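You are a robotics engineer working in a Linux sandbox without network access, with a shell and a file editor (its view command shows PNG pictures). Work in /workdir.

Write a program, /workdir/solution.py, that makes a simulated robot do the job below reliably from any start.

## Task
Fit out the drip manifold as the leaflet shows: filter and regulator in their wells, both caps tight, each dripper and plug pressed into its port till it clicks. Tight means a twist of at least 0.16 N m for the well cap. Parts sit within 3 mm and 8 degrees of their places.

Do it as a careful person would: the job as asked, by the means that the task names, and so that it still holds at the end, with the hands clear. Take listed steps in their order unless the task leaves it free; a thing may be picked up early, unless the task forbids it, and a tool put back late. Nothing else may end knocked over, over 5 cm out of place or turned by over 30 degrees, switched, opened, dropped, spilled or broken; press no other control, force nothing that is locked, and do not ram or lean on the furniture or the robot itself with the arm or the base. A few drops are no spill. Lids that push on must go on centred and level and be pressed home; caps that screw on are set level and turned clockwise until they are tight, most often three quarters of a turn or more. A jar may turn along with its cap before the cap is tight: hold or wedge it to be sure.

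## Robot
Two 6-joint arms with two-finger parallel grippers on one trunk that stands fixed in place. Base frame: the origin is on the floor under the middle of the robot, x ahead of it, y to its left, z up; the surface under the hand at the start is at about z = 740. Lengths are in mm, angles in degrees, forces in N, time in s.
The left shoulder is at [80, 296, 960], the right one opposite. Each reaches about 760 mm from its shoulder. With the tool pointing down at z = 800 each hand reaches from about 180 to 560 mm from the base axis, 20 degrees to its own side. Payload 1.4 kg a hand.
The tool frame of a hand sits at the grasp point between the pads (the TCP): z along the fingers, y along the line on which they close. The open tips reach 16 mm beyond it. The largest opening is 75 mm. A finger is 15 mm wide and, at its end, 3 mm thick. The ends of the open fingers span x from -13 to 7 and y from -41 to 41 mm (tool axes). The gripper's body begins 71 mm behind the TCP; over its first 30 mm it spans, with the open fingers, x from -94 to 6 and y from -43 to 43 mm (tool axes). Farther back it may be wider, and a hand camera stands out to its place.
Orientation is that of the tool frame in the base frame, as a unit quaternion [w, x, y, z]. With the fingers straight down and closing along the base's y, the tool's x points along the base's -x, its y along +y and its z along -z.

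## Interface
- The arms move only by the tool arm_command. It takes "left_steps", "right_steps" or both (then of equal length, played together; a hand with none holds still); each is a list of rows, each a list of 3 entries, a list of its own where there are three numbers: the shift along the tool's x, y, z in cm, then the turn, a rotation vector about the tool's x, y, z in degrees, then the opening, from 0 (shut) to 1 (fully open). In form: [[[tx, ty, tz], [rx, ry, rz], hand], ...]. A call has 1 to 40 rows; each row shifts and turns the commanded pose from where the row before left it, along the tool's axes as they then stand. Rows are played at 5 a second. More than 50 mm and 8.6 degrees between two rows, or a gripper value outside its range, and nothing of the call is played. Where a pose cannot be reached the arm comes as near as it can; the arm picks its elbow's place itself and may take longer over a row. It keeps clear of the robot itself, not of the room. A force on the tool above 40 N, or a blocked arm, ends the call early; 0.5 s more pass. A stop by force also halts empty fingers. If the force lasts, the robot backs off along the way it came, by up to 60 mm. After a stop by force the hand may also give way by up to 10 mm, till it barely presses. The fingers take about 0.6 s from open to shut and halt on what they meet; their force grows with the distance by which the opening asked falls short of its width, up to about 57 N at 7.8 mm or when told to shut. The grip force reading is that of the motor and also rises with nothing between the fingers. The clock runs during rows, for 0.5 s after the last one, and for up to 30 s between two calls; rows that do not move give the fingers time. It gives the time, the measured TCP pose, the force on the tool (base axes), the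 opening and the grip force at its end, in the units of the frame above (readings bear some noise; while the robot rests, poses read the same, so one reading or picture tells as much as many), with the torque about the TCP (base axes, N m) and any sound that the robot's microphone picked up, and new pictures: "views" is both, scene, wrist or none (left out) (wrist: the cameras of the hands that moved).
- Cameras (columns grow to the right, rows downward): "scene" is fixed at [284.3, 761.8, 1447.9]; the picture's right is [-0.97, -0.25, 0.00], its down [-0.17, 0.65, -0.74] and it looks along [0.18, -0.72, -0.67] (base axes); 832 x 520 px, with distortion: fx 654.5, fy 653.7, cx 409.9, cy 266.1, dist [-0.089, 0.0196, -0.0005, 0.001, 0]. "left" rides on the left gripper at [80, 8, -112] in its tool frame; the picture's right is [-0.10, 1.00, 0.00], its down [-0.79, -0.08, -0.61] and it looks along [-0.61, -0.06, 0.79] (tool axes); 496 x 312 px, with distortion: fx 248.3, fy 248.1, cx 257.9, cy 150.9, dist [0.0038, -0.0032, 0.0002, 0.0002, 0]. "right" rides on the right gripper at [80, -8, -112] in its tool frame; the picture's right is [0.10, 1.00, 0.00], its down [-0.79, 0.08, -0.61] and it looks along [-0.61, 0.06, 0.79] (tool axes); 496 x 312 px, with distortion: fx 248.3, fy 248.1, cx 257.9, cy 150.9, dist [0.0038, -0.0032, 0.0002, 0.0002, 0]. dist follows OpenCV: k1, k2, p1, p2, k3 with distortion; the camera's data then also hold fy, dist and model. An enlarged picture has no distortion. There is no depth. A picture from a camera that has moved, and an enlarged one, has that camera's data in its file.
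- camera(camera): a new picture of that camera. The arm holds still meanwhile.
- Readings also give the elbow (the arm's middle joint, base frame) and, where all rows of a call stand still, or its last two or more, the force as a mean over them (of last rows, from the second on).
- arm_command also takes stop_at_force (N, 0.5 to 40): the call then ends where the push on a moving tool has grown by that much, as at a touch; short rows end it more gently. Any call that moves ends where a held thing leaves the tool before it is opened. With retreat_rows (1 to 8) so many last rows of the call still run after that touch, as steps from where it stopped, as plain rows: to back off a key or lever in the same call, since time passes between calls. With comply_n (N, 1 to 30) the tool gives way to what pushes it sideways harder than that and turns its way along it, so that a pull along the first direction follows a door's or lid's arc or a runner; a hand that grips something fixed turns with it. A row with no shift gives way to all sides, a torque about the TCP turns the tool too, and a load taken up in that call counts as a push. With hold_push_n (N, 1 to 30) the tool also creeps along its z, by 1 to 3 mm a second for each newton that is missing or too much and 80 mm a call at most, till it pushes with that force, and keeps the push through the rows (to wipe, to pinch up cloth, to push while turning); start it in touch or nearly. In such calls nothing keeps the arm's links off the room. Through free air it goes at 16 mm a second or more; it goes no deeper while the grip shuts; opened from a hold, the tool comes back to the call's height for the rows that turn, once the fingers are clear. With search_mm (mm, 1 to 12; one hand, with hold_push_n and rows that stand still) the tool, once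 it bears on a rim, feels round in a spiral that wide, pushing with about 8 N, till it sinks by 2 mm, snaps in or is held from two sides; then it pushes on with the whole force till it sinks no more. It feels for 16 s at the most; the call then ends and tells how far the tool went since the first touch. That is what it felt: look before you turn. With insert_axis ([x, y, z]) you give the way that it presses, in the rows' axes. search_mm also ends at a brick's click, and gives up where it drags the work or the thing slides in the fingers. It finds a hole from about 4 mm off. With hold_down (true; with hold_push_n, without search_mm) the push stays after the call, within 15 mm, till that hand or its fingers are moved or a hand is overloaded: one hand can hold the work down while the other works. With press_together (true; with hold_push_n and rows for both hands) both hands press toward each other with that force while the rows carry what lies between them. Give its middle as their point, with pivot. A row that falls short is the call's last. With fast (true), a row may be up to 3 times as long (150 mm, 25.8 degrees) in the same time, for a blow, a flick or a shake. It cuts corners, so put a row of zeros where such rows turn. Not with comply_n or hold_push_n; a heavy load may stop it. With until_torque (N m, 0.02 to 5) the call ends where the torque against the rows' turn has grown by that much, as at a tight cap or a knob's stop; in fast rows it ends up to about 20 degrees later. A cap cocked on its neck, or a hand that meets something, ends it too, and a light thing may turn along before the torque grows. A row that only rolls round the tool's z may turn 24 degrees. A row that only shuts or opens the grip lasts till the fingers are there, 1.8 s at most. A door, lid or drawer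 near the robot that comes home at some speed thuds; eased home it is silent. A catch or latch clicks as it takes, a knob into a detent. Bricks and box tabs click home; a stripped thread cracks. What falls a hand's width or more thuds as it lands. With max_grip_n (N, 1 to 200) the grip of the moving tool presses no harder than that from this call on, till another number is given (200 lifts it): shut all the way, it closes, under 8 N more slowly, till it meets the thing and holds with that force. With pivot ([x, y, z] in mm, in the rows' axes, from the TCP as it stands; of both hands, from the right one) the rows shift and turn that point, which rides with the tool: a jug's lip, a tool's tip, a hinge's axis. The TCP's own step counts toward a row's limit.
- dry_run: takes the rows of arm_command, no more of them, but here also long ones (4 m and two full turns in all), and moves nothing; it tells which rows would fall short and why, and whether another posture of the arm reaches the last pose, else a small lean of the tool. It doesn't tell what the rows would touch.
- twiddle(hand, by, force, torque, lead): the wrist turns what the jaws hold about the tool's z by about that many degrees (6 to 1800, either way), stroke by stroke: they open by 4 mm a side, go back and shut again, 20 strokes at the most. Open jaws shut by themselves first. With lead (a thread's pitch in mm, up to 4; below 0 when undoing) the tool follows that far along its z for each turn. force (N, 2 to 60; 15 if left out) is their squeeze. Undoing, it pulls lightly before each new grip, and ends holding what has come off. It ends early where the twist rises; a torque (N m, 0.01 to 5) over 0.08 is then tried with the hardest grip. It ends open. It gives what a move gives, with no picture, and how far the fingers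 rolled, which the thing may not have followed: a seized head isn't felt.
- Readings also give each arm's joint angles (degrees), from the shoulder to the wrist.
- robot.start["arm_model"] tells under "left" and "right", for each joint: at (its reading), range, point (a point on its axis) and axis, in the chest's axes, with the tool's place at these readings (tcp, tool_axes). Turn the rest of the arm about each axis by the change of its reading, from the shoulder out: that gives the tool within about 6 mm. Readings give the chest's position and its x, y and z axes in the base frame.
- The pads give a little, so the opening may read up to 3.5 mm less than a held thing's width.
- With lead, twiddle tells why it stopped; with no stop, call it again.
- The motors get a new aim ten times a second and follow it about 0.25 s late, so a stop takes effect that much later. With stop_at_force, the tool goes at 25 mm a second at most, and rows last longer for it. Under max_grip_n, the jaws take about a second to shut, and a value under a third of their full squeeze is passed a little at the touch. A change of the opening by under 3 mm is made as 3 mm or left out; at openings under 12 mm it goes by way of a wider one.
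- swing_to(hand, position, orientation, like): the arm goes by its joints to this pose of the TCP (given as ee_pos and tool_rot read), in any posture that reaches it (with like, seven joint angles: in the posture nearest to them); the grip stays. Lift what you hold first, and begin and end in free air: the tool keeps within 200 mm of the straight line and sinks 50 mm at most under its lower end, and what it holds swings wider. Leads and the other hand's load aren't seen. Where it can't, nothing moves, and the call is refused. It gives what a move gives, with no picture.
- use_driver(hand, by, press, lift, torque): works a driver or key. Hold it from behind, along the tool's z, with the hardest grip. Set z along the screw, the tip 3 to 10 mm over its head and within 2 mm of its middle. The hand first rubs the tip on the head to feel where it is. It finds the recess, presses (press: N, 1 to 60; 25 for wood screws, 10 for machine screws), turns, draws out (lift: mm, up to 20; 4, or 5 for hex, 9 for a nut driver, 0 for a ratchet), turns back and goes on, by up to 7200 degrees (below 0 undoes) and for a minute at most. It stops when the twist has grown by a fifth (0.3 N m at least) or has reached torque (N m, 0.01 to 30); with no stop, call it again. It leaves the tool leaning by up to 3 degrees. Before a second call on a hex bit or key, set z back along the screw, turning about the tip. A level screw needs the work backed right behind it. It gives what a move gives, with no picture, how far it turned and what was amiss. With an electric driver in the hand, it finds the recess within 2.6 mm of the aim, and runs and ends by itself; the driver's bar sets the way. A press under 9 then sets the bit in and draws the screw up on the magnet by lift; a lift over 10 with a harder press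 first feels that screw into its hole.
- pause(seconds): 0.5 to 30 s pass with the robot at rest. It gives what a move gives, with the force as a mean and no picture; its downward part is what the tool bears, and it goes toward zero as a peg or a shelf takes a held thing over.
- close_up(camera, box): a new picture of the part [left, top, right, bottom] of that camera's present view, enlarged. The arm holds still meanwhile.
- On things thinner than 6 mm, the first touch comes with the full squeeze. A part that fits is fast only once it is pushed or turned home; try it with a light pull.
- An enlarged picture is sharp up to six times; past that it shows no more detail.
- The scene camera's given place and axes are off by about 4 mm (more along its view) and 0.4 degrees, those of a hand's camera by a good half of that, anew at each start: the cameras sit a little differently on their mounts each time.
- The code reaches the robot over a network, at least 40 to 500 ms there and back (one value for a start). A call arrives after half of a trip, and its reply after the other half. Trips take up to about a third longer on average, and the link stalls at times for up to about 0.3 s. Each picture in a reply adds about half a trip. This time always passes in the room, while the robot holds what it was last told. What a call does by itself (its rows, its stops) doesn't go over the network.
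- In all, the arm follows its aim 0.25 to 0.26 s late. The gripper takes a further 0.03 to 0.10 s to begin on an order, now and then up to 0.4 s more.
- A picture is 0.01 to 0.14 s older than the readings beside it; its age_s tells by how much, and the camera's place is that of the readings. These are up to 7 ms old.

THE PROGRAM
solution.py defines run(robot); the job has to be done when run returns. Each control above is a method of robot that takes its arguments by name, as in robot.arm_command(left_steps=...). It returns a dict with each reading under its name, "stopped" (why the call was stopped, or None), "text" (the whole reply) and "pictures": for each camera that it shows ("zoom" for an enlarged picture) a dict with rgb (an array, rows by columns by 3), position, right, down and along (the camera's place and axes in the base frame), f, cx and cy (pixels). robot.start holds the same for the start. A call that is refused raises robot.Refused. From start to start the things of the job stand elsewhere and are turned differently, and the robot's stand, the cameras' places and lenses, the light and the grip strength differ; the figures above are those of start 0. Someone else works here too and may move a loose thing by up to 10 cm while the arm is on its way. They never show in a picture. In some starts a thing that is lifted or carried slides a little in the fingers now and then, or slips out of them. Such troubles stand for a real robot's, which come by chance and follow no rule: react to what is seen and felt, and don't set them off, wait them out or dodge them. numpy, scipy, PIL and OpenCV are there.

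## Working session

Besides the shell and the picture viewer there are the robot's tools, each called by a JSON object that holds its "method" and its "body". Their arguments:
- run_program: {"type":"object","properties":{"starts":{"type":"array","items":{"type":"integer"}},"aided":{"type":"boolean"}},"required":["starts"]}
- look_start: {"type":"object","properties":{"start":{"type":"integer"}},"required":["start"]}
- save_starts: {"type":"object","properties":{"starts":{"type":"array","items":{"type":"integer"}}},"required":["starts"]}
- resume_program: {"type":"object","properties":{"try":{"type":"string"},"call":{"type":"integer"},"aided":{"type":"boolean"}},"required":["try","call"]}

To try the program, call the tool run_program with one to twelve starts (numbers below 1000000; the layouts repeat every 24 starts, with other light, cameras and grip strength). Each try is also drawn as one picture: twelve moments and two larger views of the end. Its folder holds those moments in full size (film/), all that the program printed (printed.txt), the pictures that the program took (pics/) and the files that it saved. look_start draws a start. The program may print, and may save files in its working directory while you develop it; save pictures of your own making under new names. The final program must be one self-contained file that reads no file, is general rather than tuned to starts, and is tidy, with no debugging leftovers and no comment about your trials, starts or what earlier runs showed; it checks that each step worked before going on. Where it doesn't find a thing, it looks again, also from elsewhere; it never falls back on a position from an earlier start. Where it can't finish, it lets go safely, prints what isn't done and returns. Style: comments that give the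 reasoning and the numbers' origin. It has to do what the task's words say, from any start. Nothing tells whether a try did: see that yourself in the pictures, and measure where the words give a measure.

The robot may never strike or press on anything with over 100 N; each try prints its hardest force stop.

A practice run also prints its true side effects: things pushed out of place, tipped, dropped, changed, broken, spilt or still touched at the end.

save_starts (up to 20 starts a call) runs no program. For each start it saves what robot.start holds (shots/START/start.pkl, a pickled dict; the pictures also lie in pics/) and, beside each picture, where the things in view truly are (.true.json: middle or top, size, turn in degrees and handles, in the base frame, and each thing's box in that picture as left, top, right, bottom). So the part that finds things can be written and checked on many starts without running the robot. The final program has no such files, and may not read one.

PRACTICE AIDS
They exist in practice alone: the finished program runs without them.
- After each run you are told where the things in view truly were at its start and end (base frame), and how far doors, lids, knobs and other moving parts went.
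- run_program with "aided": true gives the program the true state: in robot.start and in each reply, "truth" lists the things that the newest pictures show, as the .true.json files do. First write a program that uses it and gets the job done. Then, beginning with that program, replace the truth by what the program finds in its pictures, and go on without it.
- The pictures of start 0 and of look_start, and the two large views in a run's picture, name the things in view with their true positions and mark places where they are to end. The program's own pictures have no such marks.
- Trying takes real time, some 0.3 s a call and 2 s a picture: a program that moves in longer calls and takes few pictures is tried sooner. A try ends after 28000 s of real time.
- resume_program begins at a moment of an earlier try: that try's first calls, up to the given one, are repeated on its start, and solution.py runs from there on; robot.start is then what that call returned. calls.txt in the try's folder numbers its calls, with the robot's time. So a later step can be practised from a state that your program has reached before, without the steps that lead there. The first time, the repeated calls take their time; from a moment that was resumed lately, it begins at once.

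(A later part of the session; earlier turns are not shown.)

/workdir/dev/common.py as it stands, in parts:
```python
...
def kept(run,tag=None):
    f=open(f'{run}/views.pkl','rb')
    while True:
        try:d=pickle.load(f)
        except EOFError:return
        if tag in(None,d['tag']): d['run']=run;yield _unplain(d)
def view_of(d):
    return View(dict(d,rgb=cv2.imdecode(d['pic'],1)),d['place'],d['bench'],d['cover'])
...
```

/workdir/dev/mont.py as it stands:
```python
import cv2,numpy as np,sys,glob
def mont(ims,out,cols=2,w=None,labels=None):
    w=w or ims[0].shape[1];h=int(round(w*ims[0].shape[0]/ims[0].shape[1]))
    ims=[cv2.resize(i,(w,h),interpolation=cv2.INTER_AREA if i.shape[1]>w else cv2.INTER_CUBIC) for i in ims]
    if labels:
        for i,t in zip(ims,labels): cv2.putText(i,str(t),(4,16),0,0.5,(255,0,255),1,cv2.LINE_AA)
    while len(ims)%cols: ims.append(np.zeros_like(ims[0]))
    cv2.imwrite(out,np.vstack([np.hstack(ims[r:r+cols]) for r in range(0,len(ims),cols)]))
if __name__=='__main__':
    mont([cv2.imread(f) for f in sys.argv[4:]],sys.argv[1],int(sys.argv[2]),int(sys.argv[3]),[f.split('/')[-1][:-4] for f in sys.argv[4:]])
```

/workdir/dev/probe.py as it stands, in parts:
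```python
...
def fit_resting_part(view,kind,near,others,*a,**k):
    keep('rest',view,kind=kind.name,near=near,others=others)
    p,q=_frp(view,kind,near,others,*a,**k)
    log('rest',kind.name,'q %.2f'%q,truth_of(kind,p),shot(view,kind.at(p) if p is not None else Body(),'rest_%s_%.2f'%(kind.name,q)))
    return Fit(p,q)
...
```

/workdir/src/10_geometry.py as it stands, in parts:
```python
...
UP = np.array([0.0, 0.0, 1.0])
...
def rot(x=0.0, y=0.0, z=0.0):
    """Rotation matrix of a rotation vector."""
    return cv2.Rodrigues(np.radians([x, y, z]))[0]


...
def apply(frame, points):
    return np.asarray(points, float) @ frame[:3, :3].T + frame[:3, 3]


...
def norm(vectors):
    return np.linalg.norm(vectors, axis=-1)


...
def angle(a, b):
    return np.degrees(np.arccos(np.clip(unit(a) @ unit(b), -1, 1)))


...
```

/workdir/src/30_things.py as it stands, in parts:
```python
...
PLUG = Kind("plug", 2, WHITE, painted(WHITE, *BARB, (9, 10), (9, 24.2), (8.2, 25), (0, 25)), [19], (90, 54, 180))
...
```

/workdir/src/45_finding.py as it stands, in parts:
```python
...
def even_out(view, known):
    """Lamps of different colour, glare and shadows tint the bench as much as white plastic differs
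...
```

```bash
cd /workdir; for s in 11 23 13; do echo == $s; sed -n '/BEARINGS/,$p' runs/022_start$s/log.txt | cut -c1-170; done; rm -f v/a.jpg; python dev/mont.py v/a.jpg 3 496 $(ls runs/022_start11/o*.jpg | tail -3) $(ls runs/022_start13/o*.jpg | tail -3)
```

```text
== 11
 113.6 #48 BEARINGS missing [] M [481.53 204.7 ] 0.1
 113.6 #48   arm left [ 1.77  2.73 -0.92] [ 9. -0. -3.] [ 0.1 -0.5  0.2  1.8 -0.9  2.5]
 113.6 #48   arm right [ 2.06  7.46 -1.28] [-4.  0. -2.] [ 0.  -0.2 -0.2 -0.6 -1.1  0.7]
 113.6 #48 RECOVER
 113.6 #48 RAKE plug [722. -56. 749.] 0.16 right [ 14.  87.  37.   0.  41. -83.] lean 65 [-35. -61.]
 140.5 #53 rest plug q 0.33 at [726.9 -63.9 748.7] yaw 121 tilt 90.0 | TRUE err [-0.1  6.1 -0.3] yaw -59.0 tilt 90 o026
 140.5 #53 SETBACK in rake : a plug isn't where it was
 140.5 #53 RECOVER
 140.5 #53 RECOVER
 140.5 #53 RECOVER
 140.5 #53 RECOVER
 140.5 #53 RECOVER
 140.5 #53 RECOVER
 140.5 #53 RECOVER
 140.5 #53 RECOVER
 140.5 #53 RECOVER
 140.5 #53 RECOVER
 151.6 #54 END real 123 s cpu 32 s pics 31
== 23
 122.4 #47 BEARINGS missing [] M [481.32  99.97] 0.1
 122.4 #47   arm left [ 2.69 -0.98 -2.66] [ 1. -4. -3.] [-0.  -0.5  0.3 -0.2  0.5  2.7]
 122.4 #47   arm right [-0.11  7.98 -5.97] [-11.  -7.   9.] [ 0.2  0.1  0.1 -3.9 -0.7 -4.3]
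 122.4 #47 RECOVER
 122.4 #47 RAKE cap [779. 327. 756.] 0.21 left [  4.  88.  34.  -1.   9. -95.] lean 60 [-68. -18.]
 140.3 #49 rest cap q 0.93 at [778.7 324.5 755.9] yaw -105 tilt 0.3 | TRUE err [ 0.7 -2.5 -0.1] yaw 108.0 tilt 0 o027
 151.3 #54 rest cap q 0.89 at [716.2 312.2 757.8] yaw -114 tilt 0.3 | TRUE err [ 2.2 -0.8  1.8] yaw 110.0 tilt 0 o028
 151.3 #54 RECOVER
 151.3 #54 RECOVER
 151.3 #54 RECOVER
 151.3 #54 RECOVER
 151.3 #54 RECOVER
 151.3 #54 RECOVER
 151.3 #54 RECOVER
 151.3 #54 RECOVER
 159.7 #55 RECOVER
 159.7 #55 END real 128 s cpu 33 s pics 32
== 13
 120.5 #48 BEARINGS missing [] M [478.31  97.18] -0.2
 120.5 #48   arm left [-1.35  0.05 -1.95] [ 8. -2. -2.] [ 0.   0.   0.1  1.6 -2.   4.7]
 120.5 #48   arm right [-2.62 -4.36 -1.47] [ 6.  1. -2.] [-0.1  0.1  0.   1.5  1.2  0.2]
 120.5 #48 RECOVER
 120.5 #48 RAKE plug [679. -49. 749.] 0.24 right [20. 79. 42. 20. -2. 94.] lean 40 [-68. -18.]
 143.8 #51 rest plug q 0.61 at [678.5 -49.9 748.7] yaw -26 tilt 90.1 | TRUE err [-3.5 -2.9 -0.3] yaw 155.0 tilt 90 o027
 155.3 #57 rest plug q 0.05 at [632.1 -66.6 749. ] yaw 13 tilt 90.0 | TRUE err [-10.9 -11.6   0. ] yaw -143.0 tilt 90 o028
 155.3 #57 SETBACK in rake : a plug isn't where it was
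 155.3 #57 RECOVER
 155.3 #57 RECOVER
 155.3 #57 RECOVER
 155.3 #57 RECOVER
 155.3 #57 RECOVER
 155.3 #57 RECOVER
 155.3 #57 RECOVER
 155.3 #57 RECOVER
 155.3 #57 RECOVER
 155.3 #57 RECOVER
 166.2 #58 END real 130 s cpu 33 s pics 32
```

View /workdir/v/a.jpg

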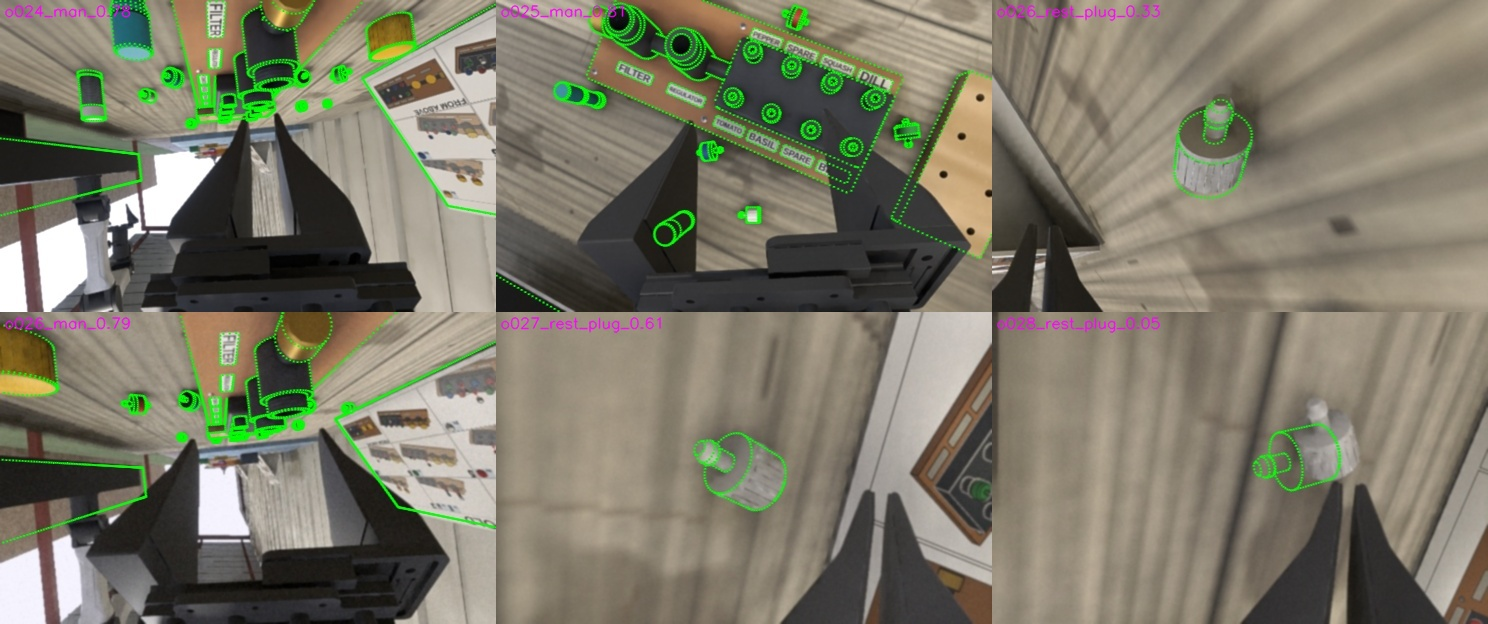

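```bash
cd /workdir/dev && cat > j1.py <<'EOF'
from common import *
rows=[]
for run in sorted(glob.glob('/workdir/runs/02[0-2]_*')):
    if not os.path.exists(run+'/views.pkl'): continue
    for d in kept(run,'rest'):
        if d['kind']!='plug': continue
        v=even_out(view_of(d),d['others']);T=[t for t in d['truth'] or [] if t['name']=='blanking plug'];o=[]
        for sh in (False,True):
            v.shaded=sh;p,q=fit_resting_part(v,PLUG,d['near'],d['others']);m=apply(p,PLUG.middle)
            t=min(T,key=lambda t:norm(t['centre']-m)) if T else None
            ok=t is not None and norm(t['centre']-m)<22;ax=ok and angle(p[:3,2],rot(z=t['yaw']+180)@rot(y=t['tilt'])@UP)
            o.append((q,'F' if not ok else 'T' if ax<12 else 'A'))
        rows.append((norm(v.eye-d['near'])<400,run[-11:],d['n'],o))
for near in (False,True):
    print('near' if near else 'far')
    for c in 'TAF':
        print(c,' '.join('%.0f%s/%.0f%s'%(100*o[0][0],o[0][1].strip(c),100*o[1][0],o[1][1].strip(c)) for n,_,_,o in rows if n==near and max(o[0][1],o[1][1],key='FAT'.index)==c and o[0][0]+o[1][0]>0))
EOF
export OMP_NUM_THREADS=1 OPENBLAS_NUM_THREADS=1; time python j1.py
```

```text
far
T 65/77 60/62 64/66 59/61 64/66 83/79 74/69 73/69 70/78 69/68 77/77 77/76 82/83 78A/63 80/82 61/64 67/48 55/55 66/75 74/70 80/77
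A 63/63 43/36 40/36 43/36
F 21/20 29/35 29/35 30/24 47/43 27/26 65/61 33/45 16/17 26/23 16/8 53/49 20/15 44/21 26/20
near
T 78/70 59A/58 58/46 33/62 60/45
A 74/74 66/62 79/76 68/67 79/76 79/75 77/76 70/68 63/58 69/65 90/88 76/70 71/48 63/37 47/43 58/51 48/53 69/66 82/71 77/77 75/74 70/66 76/65 75/73 76/78 79/79 38/26 76/74 76/72 5/3
F 50/34
real	1m36.364s
user	1m34.044s
sys	0m2.315s
```

```bash
cd /workdir && wc -l src/*.py dev/*.py | tail -60
```

```text
   279 src/65_eyes.py
   154 src/70_plan.py
   229 src/75_hands.py
   134 src/80_job.py
     5 dev/build.py
    33 dev/bundle.py
    27 dev/c1.py
    44 dev/common.py
    19 dev/e1.py
    23 dev/e2.py
    31 dev/e3.py
    50 dev/e4.py
    10 dev/ed.py
    42 dev/g1.py
    53 dev/g2.py
    45 dev/g3.py
    21 dev/g4.py
    15 dev/g5.py
    24 dev/g6.py
    33 dev/g7.py
    39 dev/g8.py
    40 dev/g9.py
    24 dev/h1.py
    28 dev/h2.py
    13 dev/h3.py
     6 dev/h4.py
    28 dev/h5.py
     7 dev/h6.py
    15 dev/h7.py
    12 dev/h8.py
    13 dev/h9.py
     8 dev/i1.py
    14 dev/i2.py
    16 dev/i3.py
    17 dev/j1.py
    17 dev/k1.py
    32 dev/lay.py
    97 dev/lib0.py
    10 dev/mont.py
    69 dev/probe.py
     4 dev/probe_plain.py
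    12 dev/r1.py
    22 dev/t1.py
    20 dev/t2.py
    18 dev/t3.py
     9 dev/t4.py
    15 dev/t5.py
    12 dev/t6.py
     8 dev/t7.py
    74 dev/trace.py
    12 dev/x0.py
    20 dev/x1.py
    14 dev/x2.py
    21 dev/x3.py
    26 dev/x4.py
    51 dev/x5.py
    27 dev/x5lib.py
    23 dev/x6.py
     1 dev/x7.py
  3282 total
```

```bash
cd /workdir && cat src/10_geometry.py src/20_solids.py src/30_things.py
```

```text
import re
from collections import namedtuple
from contextlib import suppress
from copy import copy
from functools import cached_property, lru_cache

import cv2
import numpy as np
from scipy.optimize import least_squares
from scipy.spatial import ConvexHull
from scipy.spatial.transform import Rotation


# --------------------------------------------------------------------------------------
# Geometry. Poses are 4 x 4 matrices, lengths mm, angles degrees.
# --------------------------------------------------------------------------------------

UP = np.array([0.0, 0.0, 1.0])
CORNERS = 2 * np.indices((2, 2, 2)).reshape(3, -1).T - 1


def rot(x=0.0, y=0.0, z=0.0):
    """Rotation matrix of a rotation vector."""
    return cv2.Rodrigues(np.radians([x, y, z]))[0]


def rotvec(matrix):
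    return np.degrees(Rotation.from_matrix(matrix[:3, :3]).as_rotvec())


def pose(position=(0, 0, 0), rotation=np.eye(3)):
    out = np.eye(4)
    out[:3, :3], out[:3, 3] = rotation, position
    return out


def inv(frame):
    return pose(-frame[:3, :3].T @ frame[:3, 3], frame[:3, :3].T)


def apply(frame, points):
    return np.asarray(points, float) @ frame[:3, :3].T + frame[:3, 3]


def about(point, rotation):
    """The motion that turns about a point."""
    return pose(point - rotation @ point, rotation)


def raised(frame, height):
    return pose(height * UP) @ frame


def norm(vectors):
    return np.linalg.norm(vectors, axis=-1)


def unit(vectors):
    return vectors / np.maximum(norm(vectors), 1e-9)[..., None]


def heading(vector):
    return np.degrees(np.arctan2(vector[1], vector[0]))


def angle(a, b):
    return np.degrees(np.arccos(np.clip(unit(a) @ unit(b), -1, 1)))


def align(a, b):
    """The smallest rotation that takes direction a to direction b."""
    axis = np.cross(a, b)
    if norm(axis) < 1e-9:
        axis = np.cross(a, [0.6, 0.8, 0.0])
    return rot(*(unit(axis) * angle(a, b)))


def blend(a, b, share):
    """The pose that share of the straight way from a to b."""
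    turn = rotvec(b[:3, :3] @ a[:3, :3].T)
    return pose(a[:3, 3] + share * (b[:3, 3] - a[:3, 3]), rot(*(share * turn)) @ a[:3, :3])


def cube(middle, half):
    """The corners of a box."""
    return middle + CORNERS * half


def pointing(yaw, lean):
    """A tool's rotation: fingers down, then leant toward a heading with the camera on the low side."""
    return rot(z=yaw) @ rot(y=180 - lean)


# --------------------------------------------------------------------------------------
# Solids. Each can be hit by rays (to draw it and to tell what it hides) and can list
# points on the edges that it shows to an eye. Its bounds are the middle and the half sizes
# of the box round it.
# --------------------------------------------------------------------------------------

class Lathe:
    """A solid of revolution about z. The profile runs from the foot's middle round the
    outside to the top's middle as (radius, height, paint of the band that ends there)."""

    def __init__(self, profile, place=np.eye(4)):
        self.place = place
        self.r, self.z = np.array([p[:2] for p in profile], float).T
        self.paint = np.array([p[2] for p in profile[1:]])
        self.bounds = UP * (self.z.min() + self.z.max()) / 2, np.array([self.r.max(), self.r.max(), np.ptp(self.z) / 2])

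    def hit(self, eye, rays):
        """Distance along each ray to the surface (inf for a miss), and the paint there."""
        r0, z0, dr, dz = self.r[:-1], self.z[:-1], np.diff(self.r), np.diff(self.z)
        flat = dz == 0
        slope = dr / np.where(flat, 1, dz)
        at_eye, rise = r0 + slope * (eye[2] - z0), rays[:, 2:] + 1e-12
        across, toward = (rays[:, :2] ** 2).sum(1)[:, None], (rays[:, :2] @ eye[:2])[:, None]
        a, b = across - (slope * rise) ** 2, toward - at_eye * slope * rise
        c = eye[:2] @ eye[:2] - at_eye ** 2
        best = np.full(a.shape, np.inf)
        with np.errstate(invalid="ignore", divide="ignore"):
            root = np.sqrt(b * b - a * c)
            for sign in (1, -1):
                t = np.where(flat, (z0 - eye[2]) / rise, (sign * root - b) / a)
                radius = np.sqrt(eye[:2] @ eye[:2] + 2 * t * toward + t * t * across)
                along = np.where(flat, (radius - r0) / dr, (eye[2] + t * rise - z0) / dz)
                best = np.where((along >= 0) & (along <= 1) & (t > 0) & (t < best), t, best)
        return best.min(1), self.paint[best.argmin(1)]

    def edges(self, eye, gap):
        """Points and tangents, a gap apart, on the rims and the outline."""
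        points, tangents = [], []
        for r, z in zip(self.r[1:-1], self.z[1:-1]):
            turn = np.linspace(0, 2 * np.pi, max(6, int(2 * np.pi * r / gap)), endpoint=False)
            cos, sin = np.cos(turn), np.sin(turn)
            points.append(np.c_[r * cos, r * sin, np.full(len(turn), z)])
            tangents.append(np.c_[-sin, cos, 0 * turn])
        for r0, z0, dr, dz in zip(self.r, self.z, np.diff(self.r), np.diff(self.z)):
            cos = (r0 + dr / dz * (eye[2] - z0)) / max(norm(eye[:2]), 1e-6) if dz else 2
            count = int(round(abs(dz) / gap))
            if abs(cos) < 1 and count:
                share = (np.arange(count)[:, None] + 0.5) / count
                for side in (1, -1):
                    out = rot(z=heading(eye) + side * np.degrees(np.arccos(cos)))[:, 0]
                    points.append((r0 + share * dr) * out + (z0 + share * dz) * UP)
                    tangents.append(np.tile(unit(dr * out + dz * UP), (count, 1)))
        return np.vstack(points), np.vstack(tangents)

    def distance(self, points):
        """Distance to the cylinder round it, below zero inside."""
        middle, half = self.bounds
        return box_distance(np.c_[norm(points[:, :2]), points[:, 2] - middle[2]], half[1:])


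class Slab:
    """A box between two corners, its edges rounded by a radius."""

    def __init__(self, low, high, paint, rounding=0.0):
        self.place = pose(np.add(low, high) / 2)
        self.half, self.paint, self.rounding = np.subtract(high, low) / 2, paint, rounding
        self.bounds = np.zeros(3), self.half

    def _cross(self, eye, rays, half):
        ends = (np.array([-half, half])[:, None] - eye) / (rays + 1e-12)
        near, far = ends.min(0).max(1), ends.max(0).min(1)
        return np.where((near <= far) & (near > 0), near, np.inf)

    def hit(self, eye, rays):
        return self._cross(eye, rays, self.half - 0.3 * self.rounding), np.full(len(rays), self.paint)

    def edges(self, eye, gap):
        core, points, tangents = self.half - self.rounding, [], []
        for axis in range(3):
            count = int(round(core[axis] / gap))
            for signs in ((1, 1), (1, -1), (-1, 1), (-1, -1)):
                line = np.tile(np.insert(np.array(signs, float), axis, 0), (count, 1))
                line[:, axis] = (2 * np.arange(count) + 1) / max(count, 1) - 1
                points.append(line * core)
                tangents.append(np.tile(np.eye(3)[axis], (count, 1)))
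        points, tangents = np.vstack(points), np.vstack(tangents)
        if not self.rounding:
            return points, tangents
        # A rounded edge shows only as outline: where it bulges away from both of its faces.
        out = unit(np.cross(tangents, points - eye))
        out *= np.sign((out * points).sum(1))[:, None]
        shown = (out * points >= -1e-9).all(1)
        return (points + self.rounding * out)[shown], tangents[shown]

    def distance(self, points):
        return box_distance(points, self.half)


class Hull:
    """The convex solid round some corners."""

    def __init__(self, corners, paint):
        self.place, self.paint, self.hull = np.eye(4), paint, ConvexHull(corners)
        self.normals, self.offsets = self.hull.equations[:, :3], self.hull.equations[:, 3]
        self.bounds = (self.hull.min_bound + self.hull.max_bound) / 2, np.ptp(corners, axis=0) / 2

    def hit(self, eye, rays):
        slope = rays @ self.normals.T + 1e-12
        t = -(self.normals @ eye + self.offsets) / slope
        near, far = np.where(slope < 0, t, 0).max(1), np.where(slope > 0, t, np.inf).min(1)
        return np.where(near <= far, near, np.inf), np.full(len(rays), self.paint)

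    def edges(self, eye, gap):
        """The outline: where a face turned to the eye meets one turned away."""
        facing = self.normals @ eye + self.offsets > 0
        points, tangents = [np.zeros((0, 3))], [np.zeros((0, 3))]
        for face, corner in np.argwhere(facing[:, None] & ~facing[self.hull.neighbors]):
            a, b = self.hull.points[np.delete(self.hull.simplices[face], corner)]
            count = max(1, int(norm(b - a) / gap))
            points.append(a + (np.arange(count)[:, None] + 0.5) / count * (b - a))
            tangents.append(np.tile(unit(b - a), (count, 1)))
        return np.vstack(points), np.vstack(tangents)

    def distance(self, points):
        return (points @ self.normals.T + self.offsets).max(1)


def box_distance(points, half):
    beyond = np.abs(points) - half
    return norm(np.maximum(beyond, 0)) + np.minimum(beyond.max(1), 0)


class Body:
    """Solids at their poses in a common frame."""

    def __init__(self, solids=(), place=np.eye(4)):
        self.pieces = [(solid, place @ solid.place) for solid in solids]

    def __add__(self, other):
        both = Body()
        both.pieces = self.pieces + other.pieces
        return both

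    def moved(self, motion):
        there = Body()
        there.pieces = [(solid, motion @ place) for solid, place in self.pieces]
        return there

    def hit(self, eye, rays):
        depth, paint = np.full(len(rays), np.inf), np.full(len(rays), -1)
        for solid, place in self.pieces:
            middle, half = solid.bounds
            to_middle = apply(place, middle) - eye
            near = np.flatnonzero(to_middle @ to_middle - (rays @ to_middle) ** 2 < half @ half)
            if len(near):
                t, colour = solid.hit(apply(inv(place), eye), rays[near] @ place[:3, :3])
                nearer = t < depth[near]
                depth[near[nearer]], paint[near[nearer]] = t[nearer], colour[nearer]
        return depth, paint

    def hides(self, eye, points):
        return self.hit(eye, unit(points - eye))[0] < norm(points - eye) - 0.3

    def edges(self, eye, gap):
        """The edge points that the body itself doesn't hide, with their tangents."""
        points, tangents = [], []
        for solid, place in self.pieces:
            p, t = solid.edges(apply(inv(place), eye), gap)
            points.append(apply(place, p))
            tangents.append(t @ place[:3, :3].T)
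        points, tangents = np.vstack(points), np.vstack(tangents)
        shown = ~self.hides(eye, points)
        return points[shown], tangents[shown]

    @cached_property
    def boxes(self):
        """The low and the high corner of the box round each solid."""
        bounds, places = map(np.array, zip(*[(solid.bounds, place[:3]) for solid, place in self.pieces]))
        corners = places[..., :3] @ cube(bounds[:, :1], bounds[:, 1:]).transpose(0, 2, 1) + places[..., 3:]
        return corners.min(2), corners.max(2)

    def distance(self, points, up_to):
        """Each point's distance from the body, where it is less than its own limit."""
        least = np.ones(len(points)) * up_to
        lows, highs = np.ascontiguousarray([points.T - least, points.T + least])
        close = (self.boxes[0] < highs.max(1, initial=-1e6)) & (self.boxes[1] > lows.min(1, initial=1e6))
        for i in np.flatnonzero(close.all(1)):
            near = np.flatnonzero(((self.boxes[0][i, :, None] < highs) & (self.boxes[1][i, :, None] > lows)).all(0))
            if len(near):
                solid, place = self.pieces[i]
                least[near] = np.minimum(least[near], solid.distance(apply(inv(place), points[near])))
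        return least


# --------------------------------------------------------------------------------------
# The things of the job. Their sizes are measured from enlarged pictures.
# --------------------------------------------------------------------------------------

# A colour is taken relative to the bench's, which cancels the light and the camera's cast,
# as (log of brightness, red - green, green - blue), the last two as shares of the sum.
# Each paint has a mean and a spread; brightness spreads widely because of shading.
BENCH, BOARD, LABEL, BLOCK, DARK, SIDE, BLACK, WHITE, MESH, TEAL, YELLOW, RED, GREEN, BLUE = range(14)
PAINT_MEAN, PAINT_SPREAD = np.array([
    [(0.00, 0.000, 0.000), (0.30, 0.010, 0.012)],
    [(-0.20, 0.086, 0.050), (0.35, 0.016, 0.016)],
    [(0.33, -0.003, -0.026), (0.25, 0.012, 0.012)],
    [(0.10, 0.039, 0.052), (0.35, 0.012, 0.014)],
    [(-0.70, -0.022, -0.055), (0.30, 0.016, 0.020)],
    [(-1.00, -0.018, -0.050), (0.35, 0.020, 0.024)],
    [(-1.50, -0.012, -0.035), (0.50, 0.025, 0.030)],
    [(0.25, -0.010, -0.032), (0.35, 0.010, 0.011)],
    [(-0.45, -0.020, -0.050), (0.40, 0.014, 0.016)],
    [(-0.35, -0.210, -0.075), (0.45, 0.050, 0.025)],
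    [(-0.05, 0.067, 0.250), (0.45, 0.025, 0.055)],
    [(-0.45, 0.270, 0.000), (0.45, 0.075, 0.025)],
    [(-0.45, -0.200, 0.138), (0.45, 0.060, 0.045)],
    [(-0.35, -0.087, -0.230), (0.45, 0.028, 0.055)]], np.float32).transpose(1, 0, 2)
# Paints that differ only in brightness can't be told apart by colour and stand in for each other.
ALIKE = np.array([BENCH, BOARD, WHITE, BLOCK, DARK, DARK, DARK, WHITE, DARK, TEAL, YELLOW, RED, GREEN, BLUE, BENCH])

BENCH_Z = 740.0


class Kind:
    """A kind of part. Its frame has the origin at its foot and z up when it is fitted.
    The fingers take it across its axis at certain heights, its necks."""

    def __init__(self, name, count, paint, profile, necks, tilts):
        self.name, self.count, self.paint, self.solid, self.necks = name, count, paint, Lathe(profile), necks
        self.radius, self.height = self.solid.r.max(), self.solid.z.max()
        self.middle = UP * self.height / 2
        self.tilts = tilts          # of its axis from upright, in the ways it can rest

    def at(self, place):
        return Body([self.solid], place)

    def resting(self, spot, yaw, tilt):
        """Its pose on a level surface, with its middle over a spot of that surface."""
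        sin, cos = np.sin(np.radians(tilt)), np.cos(np.radians(tilt))
        height = (self.solid.r * sin - (self.solid.z - self.height / 2) * cos).max()
        return pose(spot + height * UP, rot(z=yaw) @ rot(y=tilt)) @ pose(-self.middle)


def painted(paint, *corners):
    return [(radius, height, paint) for radius, height in corners]


BARB = (0, 0), (2, 0), (3.2, 2.2), (3.2, 4), (2.6, 4.7), (2.6, 10)


def dripper(colour, paint):
    profile = (painted(BLACK, *BARB, (11, 10), (11, 14))
               + painted(paint, (11, 23), (9, 25), (2.5, 25), (2.5, 27.6), (3.1, 28), (2, 31), (0, 31)))
    return Kind(colour + " dripper", 2, paint, profile, [19], (90, 49, 134))


RED_DRIPPER, GREEN_DRIPPER, BLUE_DRIPPER = dripper("red", RED), dripper("green", GREEN), dripper("blue", BLUE)
PLUG = Kind("plug", 2, WHITE, painted(WHITE, *BARB, (9, 10), (9, 24.2), (8.2, 25), (0, 25)), [19], (90, 54, 180))
FILTER = Kind("filter", 1, WHITE,
              painted(WHITE, (0, 0), (11.9, 0), (11.9, 4.5), (11.5, 4.5)) + painted(MESH, (11.5, 40))
              + painted(WHITE, (11.9, 40), (11.9, 53.8), (11.2, 54.7), (0, 54.7)), [50, 32], (0, 90, 180))
REGULATOR = Kind("regulator", 1, TEAL,
                 painted(TEAL, (0, 0), (10, 0), (10, 3)) + painted(BLACK, (10, 5))
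                 + painted(TEAL, (8.4, 8), (8.4, 26.5), (10, 30.2), (10, 32.2)) + painted(BLACK, (10, 34.2))
                 + painted(TEAL, (10, 53.7), (9, 54.7), (0, 54.7)), [50, 32], (0, 90, 180))
CAP = Kind("cap", 2, YELLOW, painted(YELLOW, (0, 28), (18, 28), (18, 0), (21.1, 0), (21.1, 29.1), (20.7, 30.3), (0, 32)),
           [20, 27, 10], (0, 90, 180))

# The manifold's frame lies on the bench under the middle of its board, with y toward the inlet.
BOARD_TOP, BODY_TOP, PORT_TOP, SHOULDER_TOP, WELL_TOP = 12.0, 35.8, 49.4, 53.2, 65.3
FILTER_WELL, REGULATOR_WELL = (0, 118), (0, 45)
NEAR_PORTS, FAR_PORTS = ([(x, -20 - 44 * i) for i in range(4)] for x in (-26, 26))


def manifold_solids():
    def label(x, y, length):
        return Slab((x - 6.6, y - length / 2, BOARD_TOP - 1.5), (x + 6.6, y + length / 2, BOARD_TOP + 0.1), LABEL)

    solids = [Slab((-71.7, -179.5, -1), (71.7, 179.5, BOARD_TOP), BOARD, 1.5),
              Slab((-41.3, -173.3, BOARD_TOP - 2), (41.3, 1.3, BODY_TOP), DARK, 4)]
    for x, y in NEAR_PORTS + FAR_PORTS:
        port = (painted(SIDE, (0, BODY_TOP), (8.85, BODY_TOP), (8.85, PORT_TOP))
                + painted(DARK, (4, PORT_TOP), (3.4, PORT_TOP - 1)) + painted(BLACK, (3.4, 37), (0, 37)))
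        solids += [Lathe(port, pose((x, y, 0))), label(56 * np.sign(x), y, 38.1)]
    for (x, y), bore in ((FILTER_WELL, 12.65), (REGULATOR_WELL, 10.65)):
        well = (painted(SIDE, (0, BOARD_TOP), (20.9, BOARD_TOP), (20.9, SHOULDER_TOP))
                + [(16.5, SHOULDER_TOP, DARK), (16.5, WELL_TOP, SIDE), (bore, WELL_TOP, DARK)]
                + painted(BLACK, (bore, 25), (0, 25)))
        solids += [Lathe(well, pose((x, y, 0))), label(-42, y, 50.1)]
    return solids


MANIFOLD = manifold_solids()
# The feed pipe and its brass inlet are known less exactly, so they are not used for measuring.
PIPE = [Lathe(painted(paint, (0, start), (radius, start), (radius, end), (0, end)), pose((0, 0, 26), rot(x=-90)))
        for paint, radius, start, end in ((DARK, 10, 0, 158), (YELLOW, 15, 158, 176))]
BLOCK_TOP = 18.0
DRIPPER_BLOCK = [Slab((-88, -44, 0), (88, 44, BLOCK_TOP), BLOCK)]


def on_card(across, up, depth, paint):
    return Hull([rot(y=30) @ (x, y, z) + UP for x in (-depth, 2) for y in across for z in up], paint)


# The leaflet is an A3 card that leans back by 30 degrees on a flat foot; its frame is at its lower edge.
LEAFLET = [on_card((-210, 210), (0, 297), 0, LABEL), Slab((2, -210, 0), (175, 210, 1), LABEL)]
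LEAFLET_PICTURES = [on_card((85, 185), (200, 240), 0.2, BOARD), on_card((-50, 50), (35, 70), 0.2, BOARD),
                    on_card((-195, -75), (20, 68), 0.2, BOARD), on_card((-185, -135), (29, 59), 0.4, DARK)]
```

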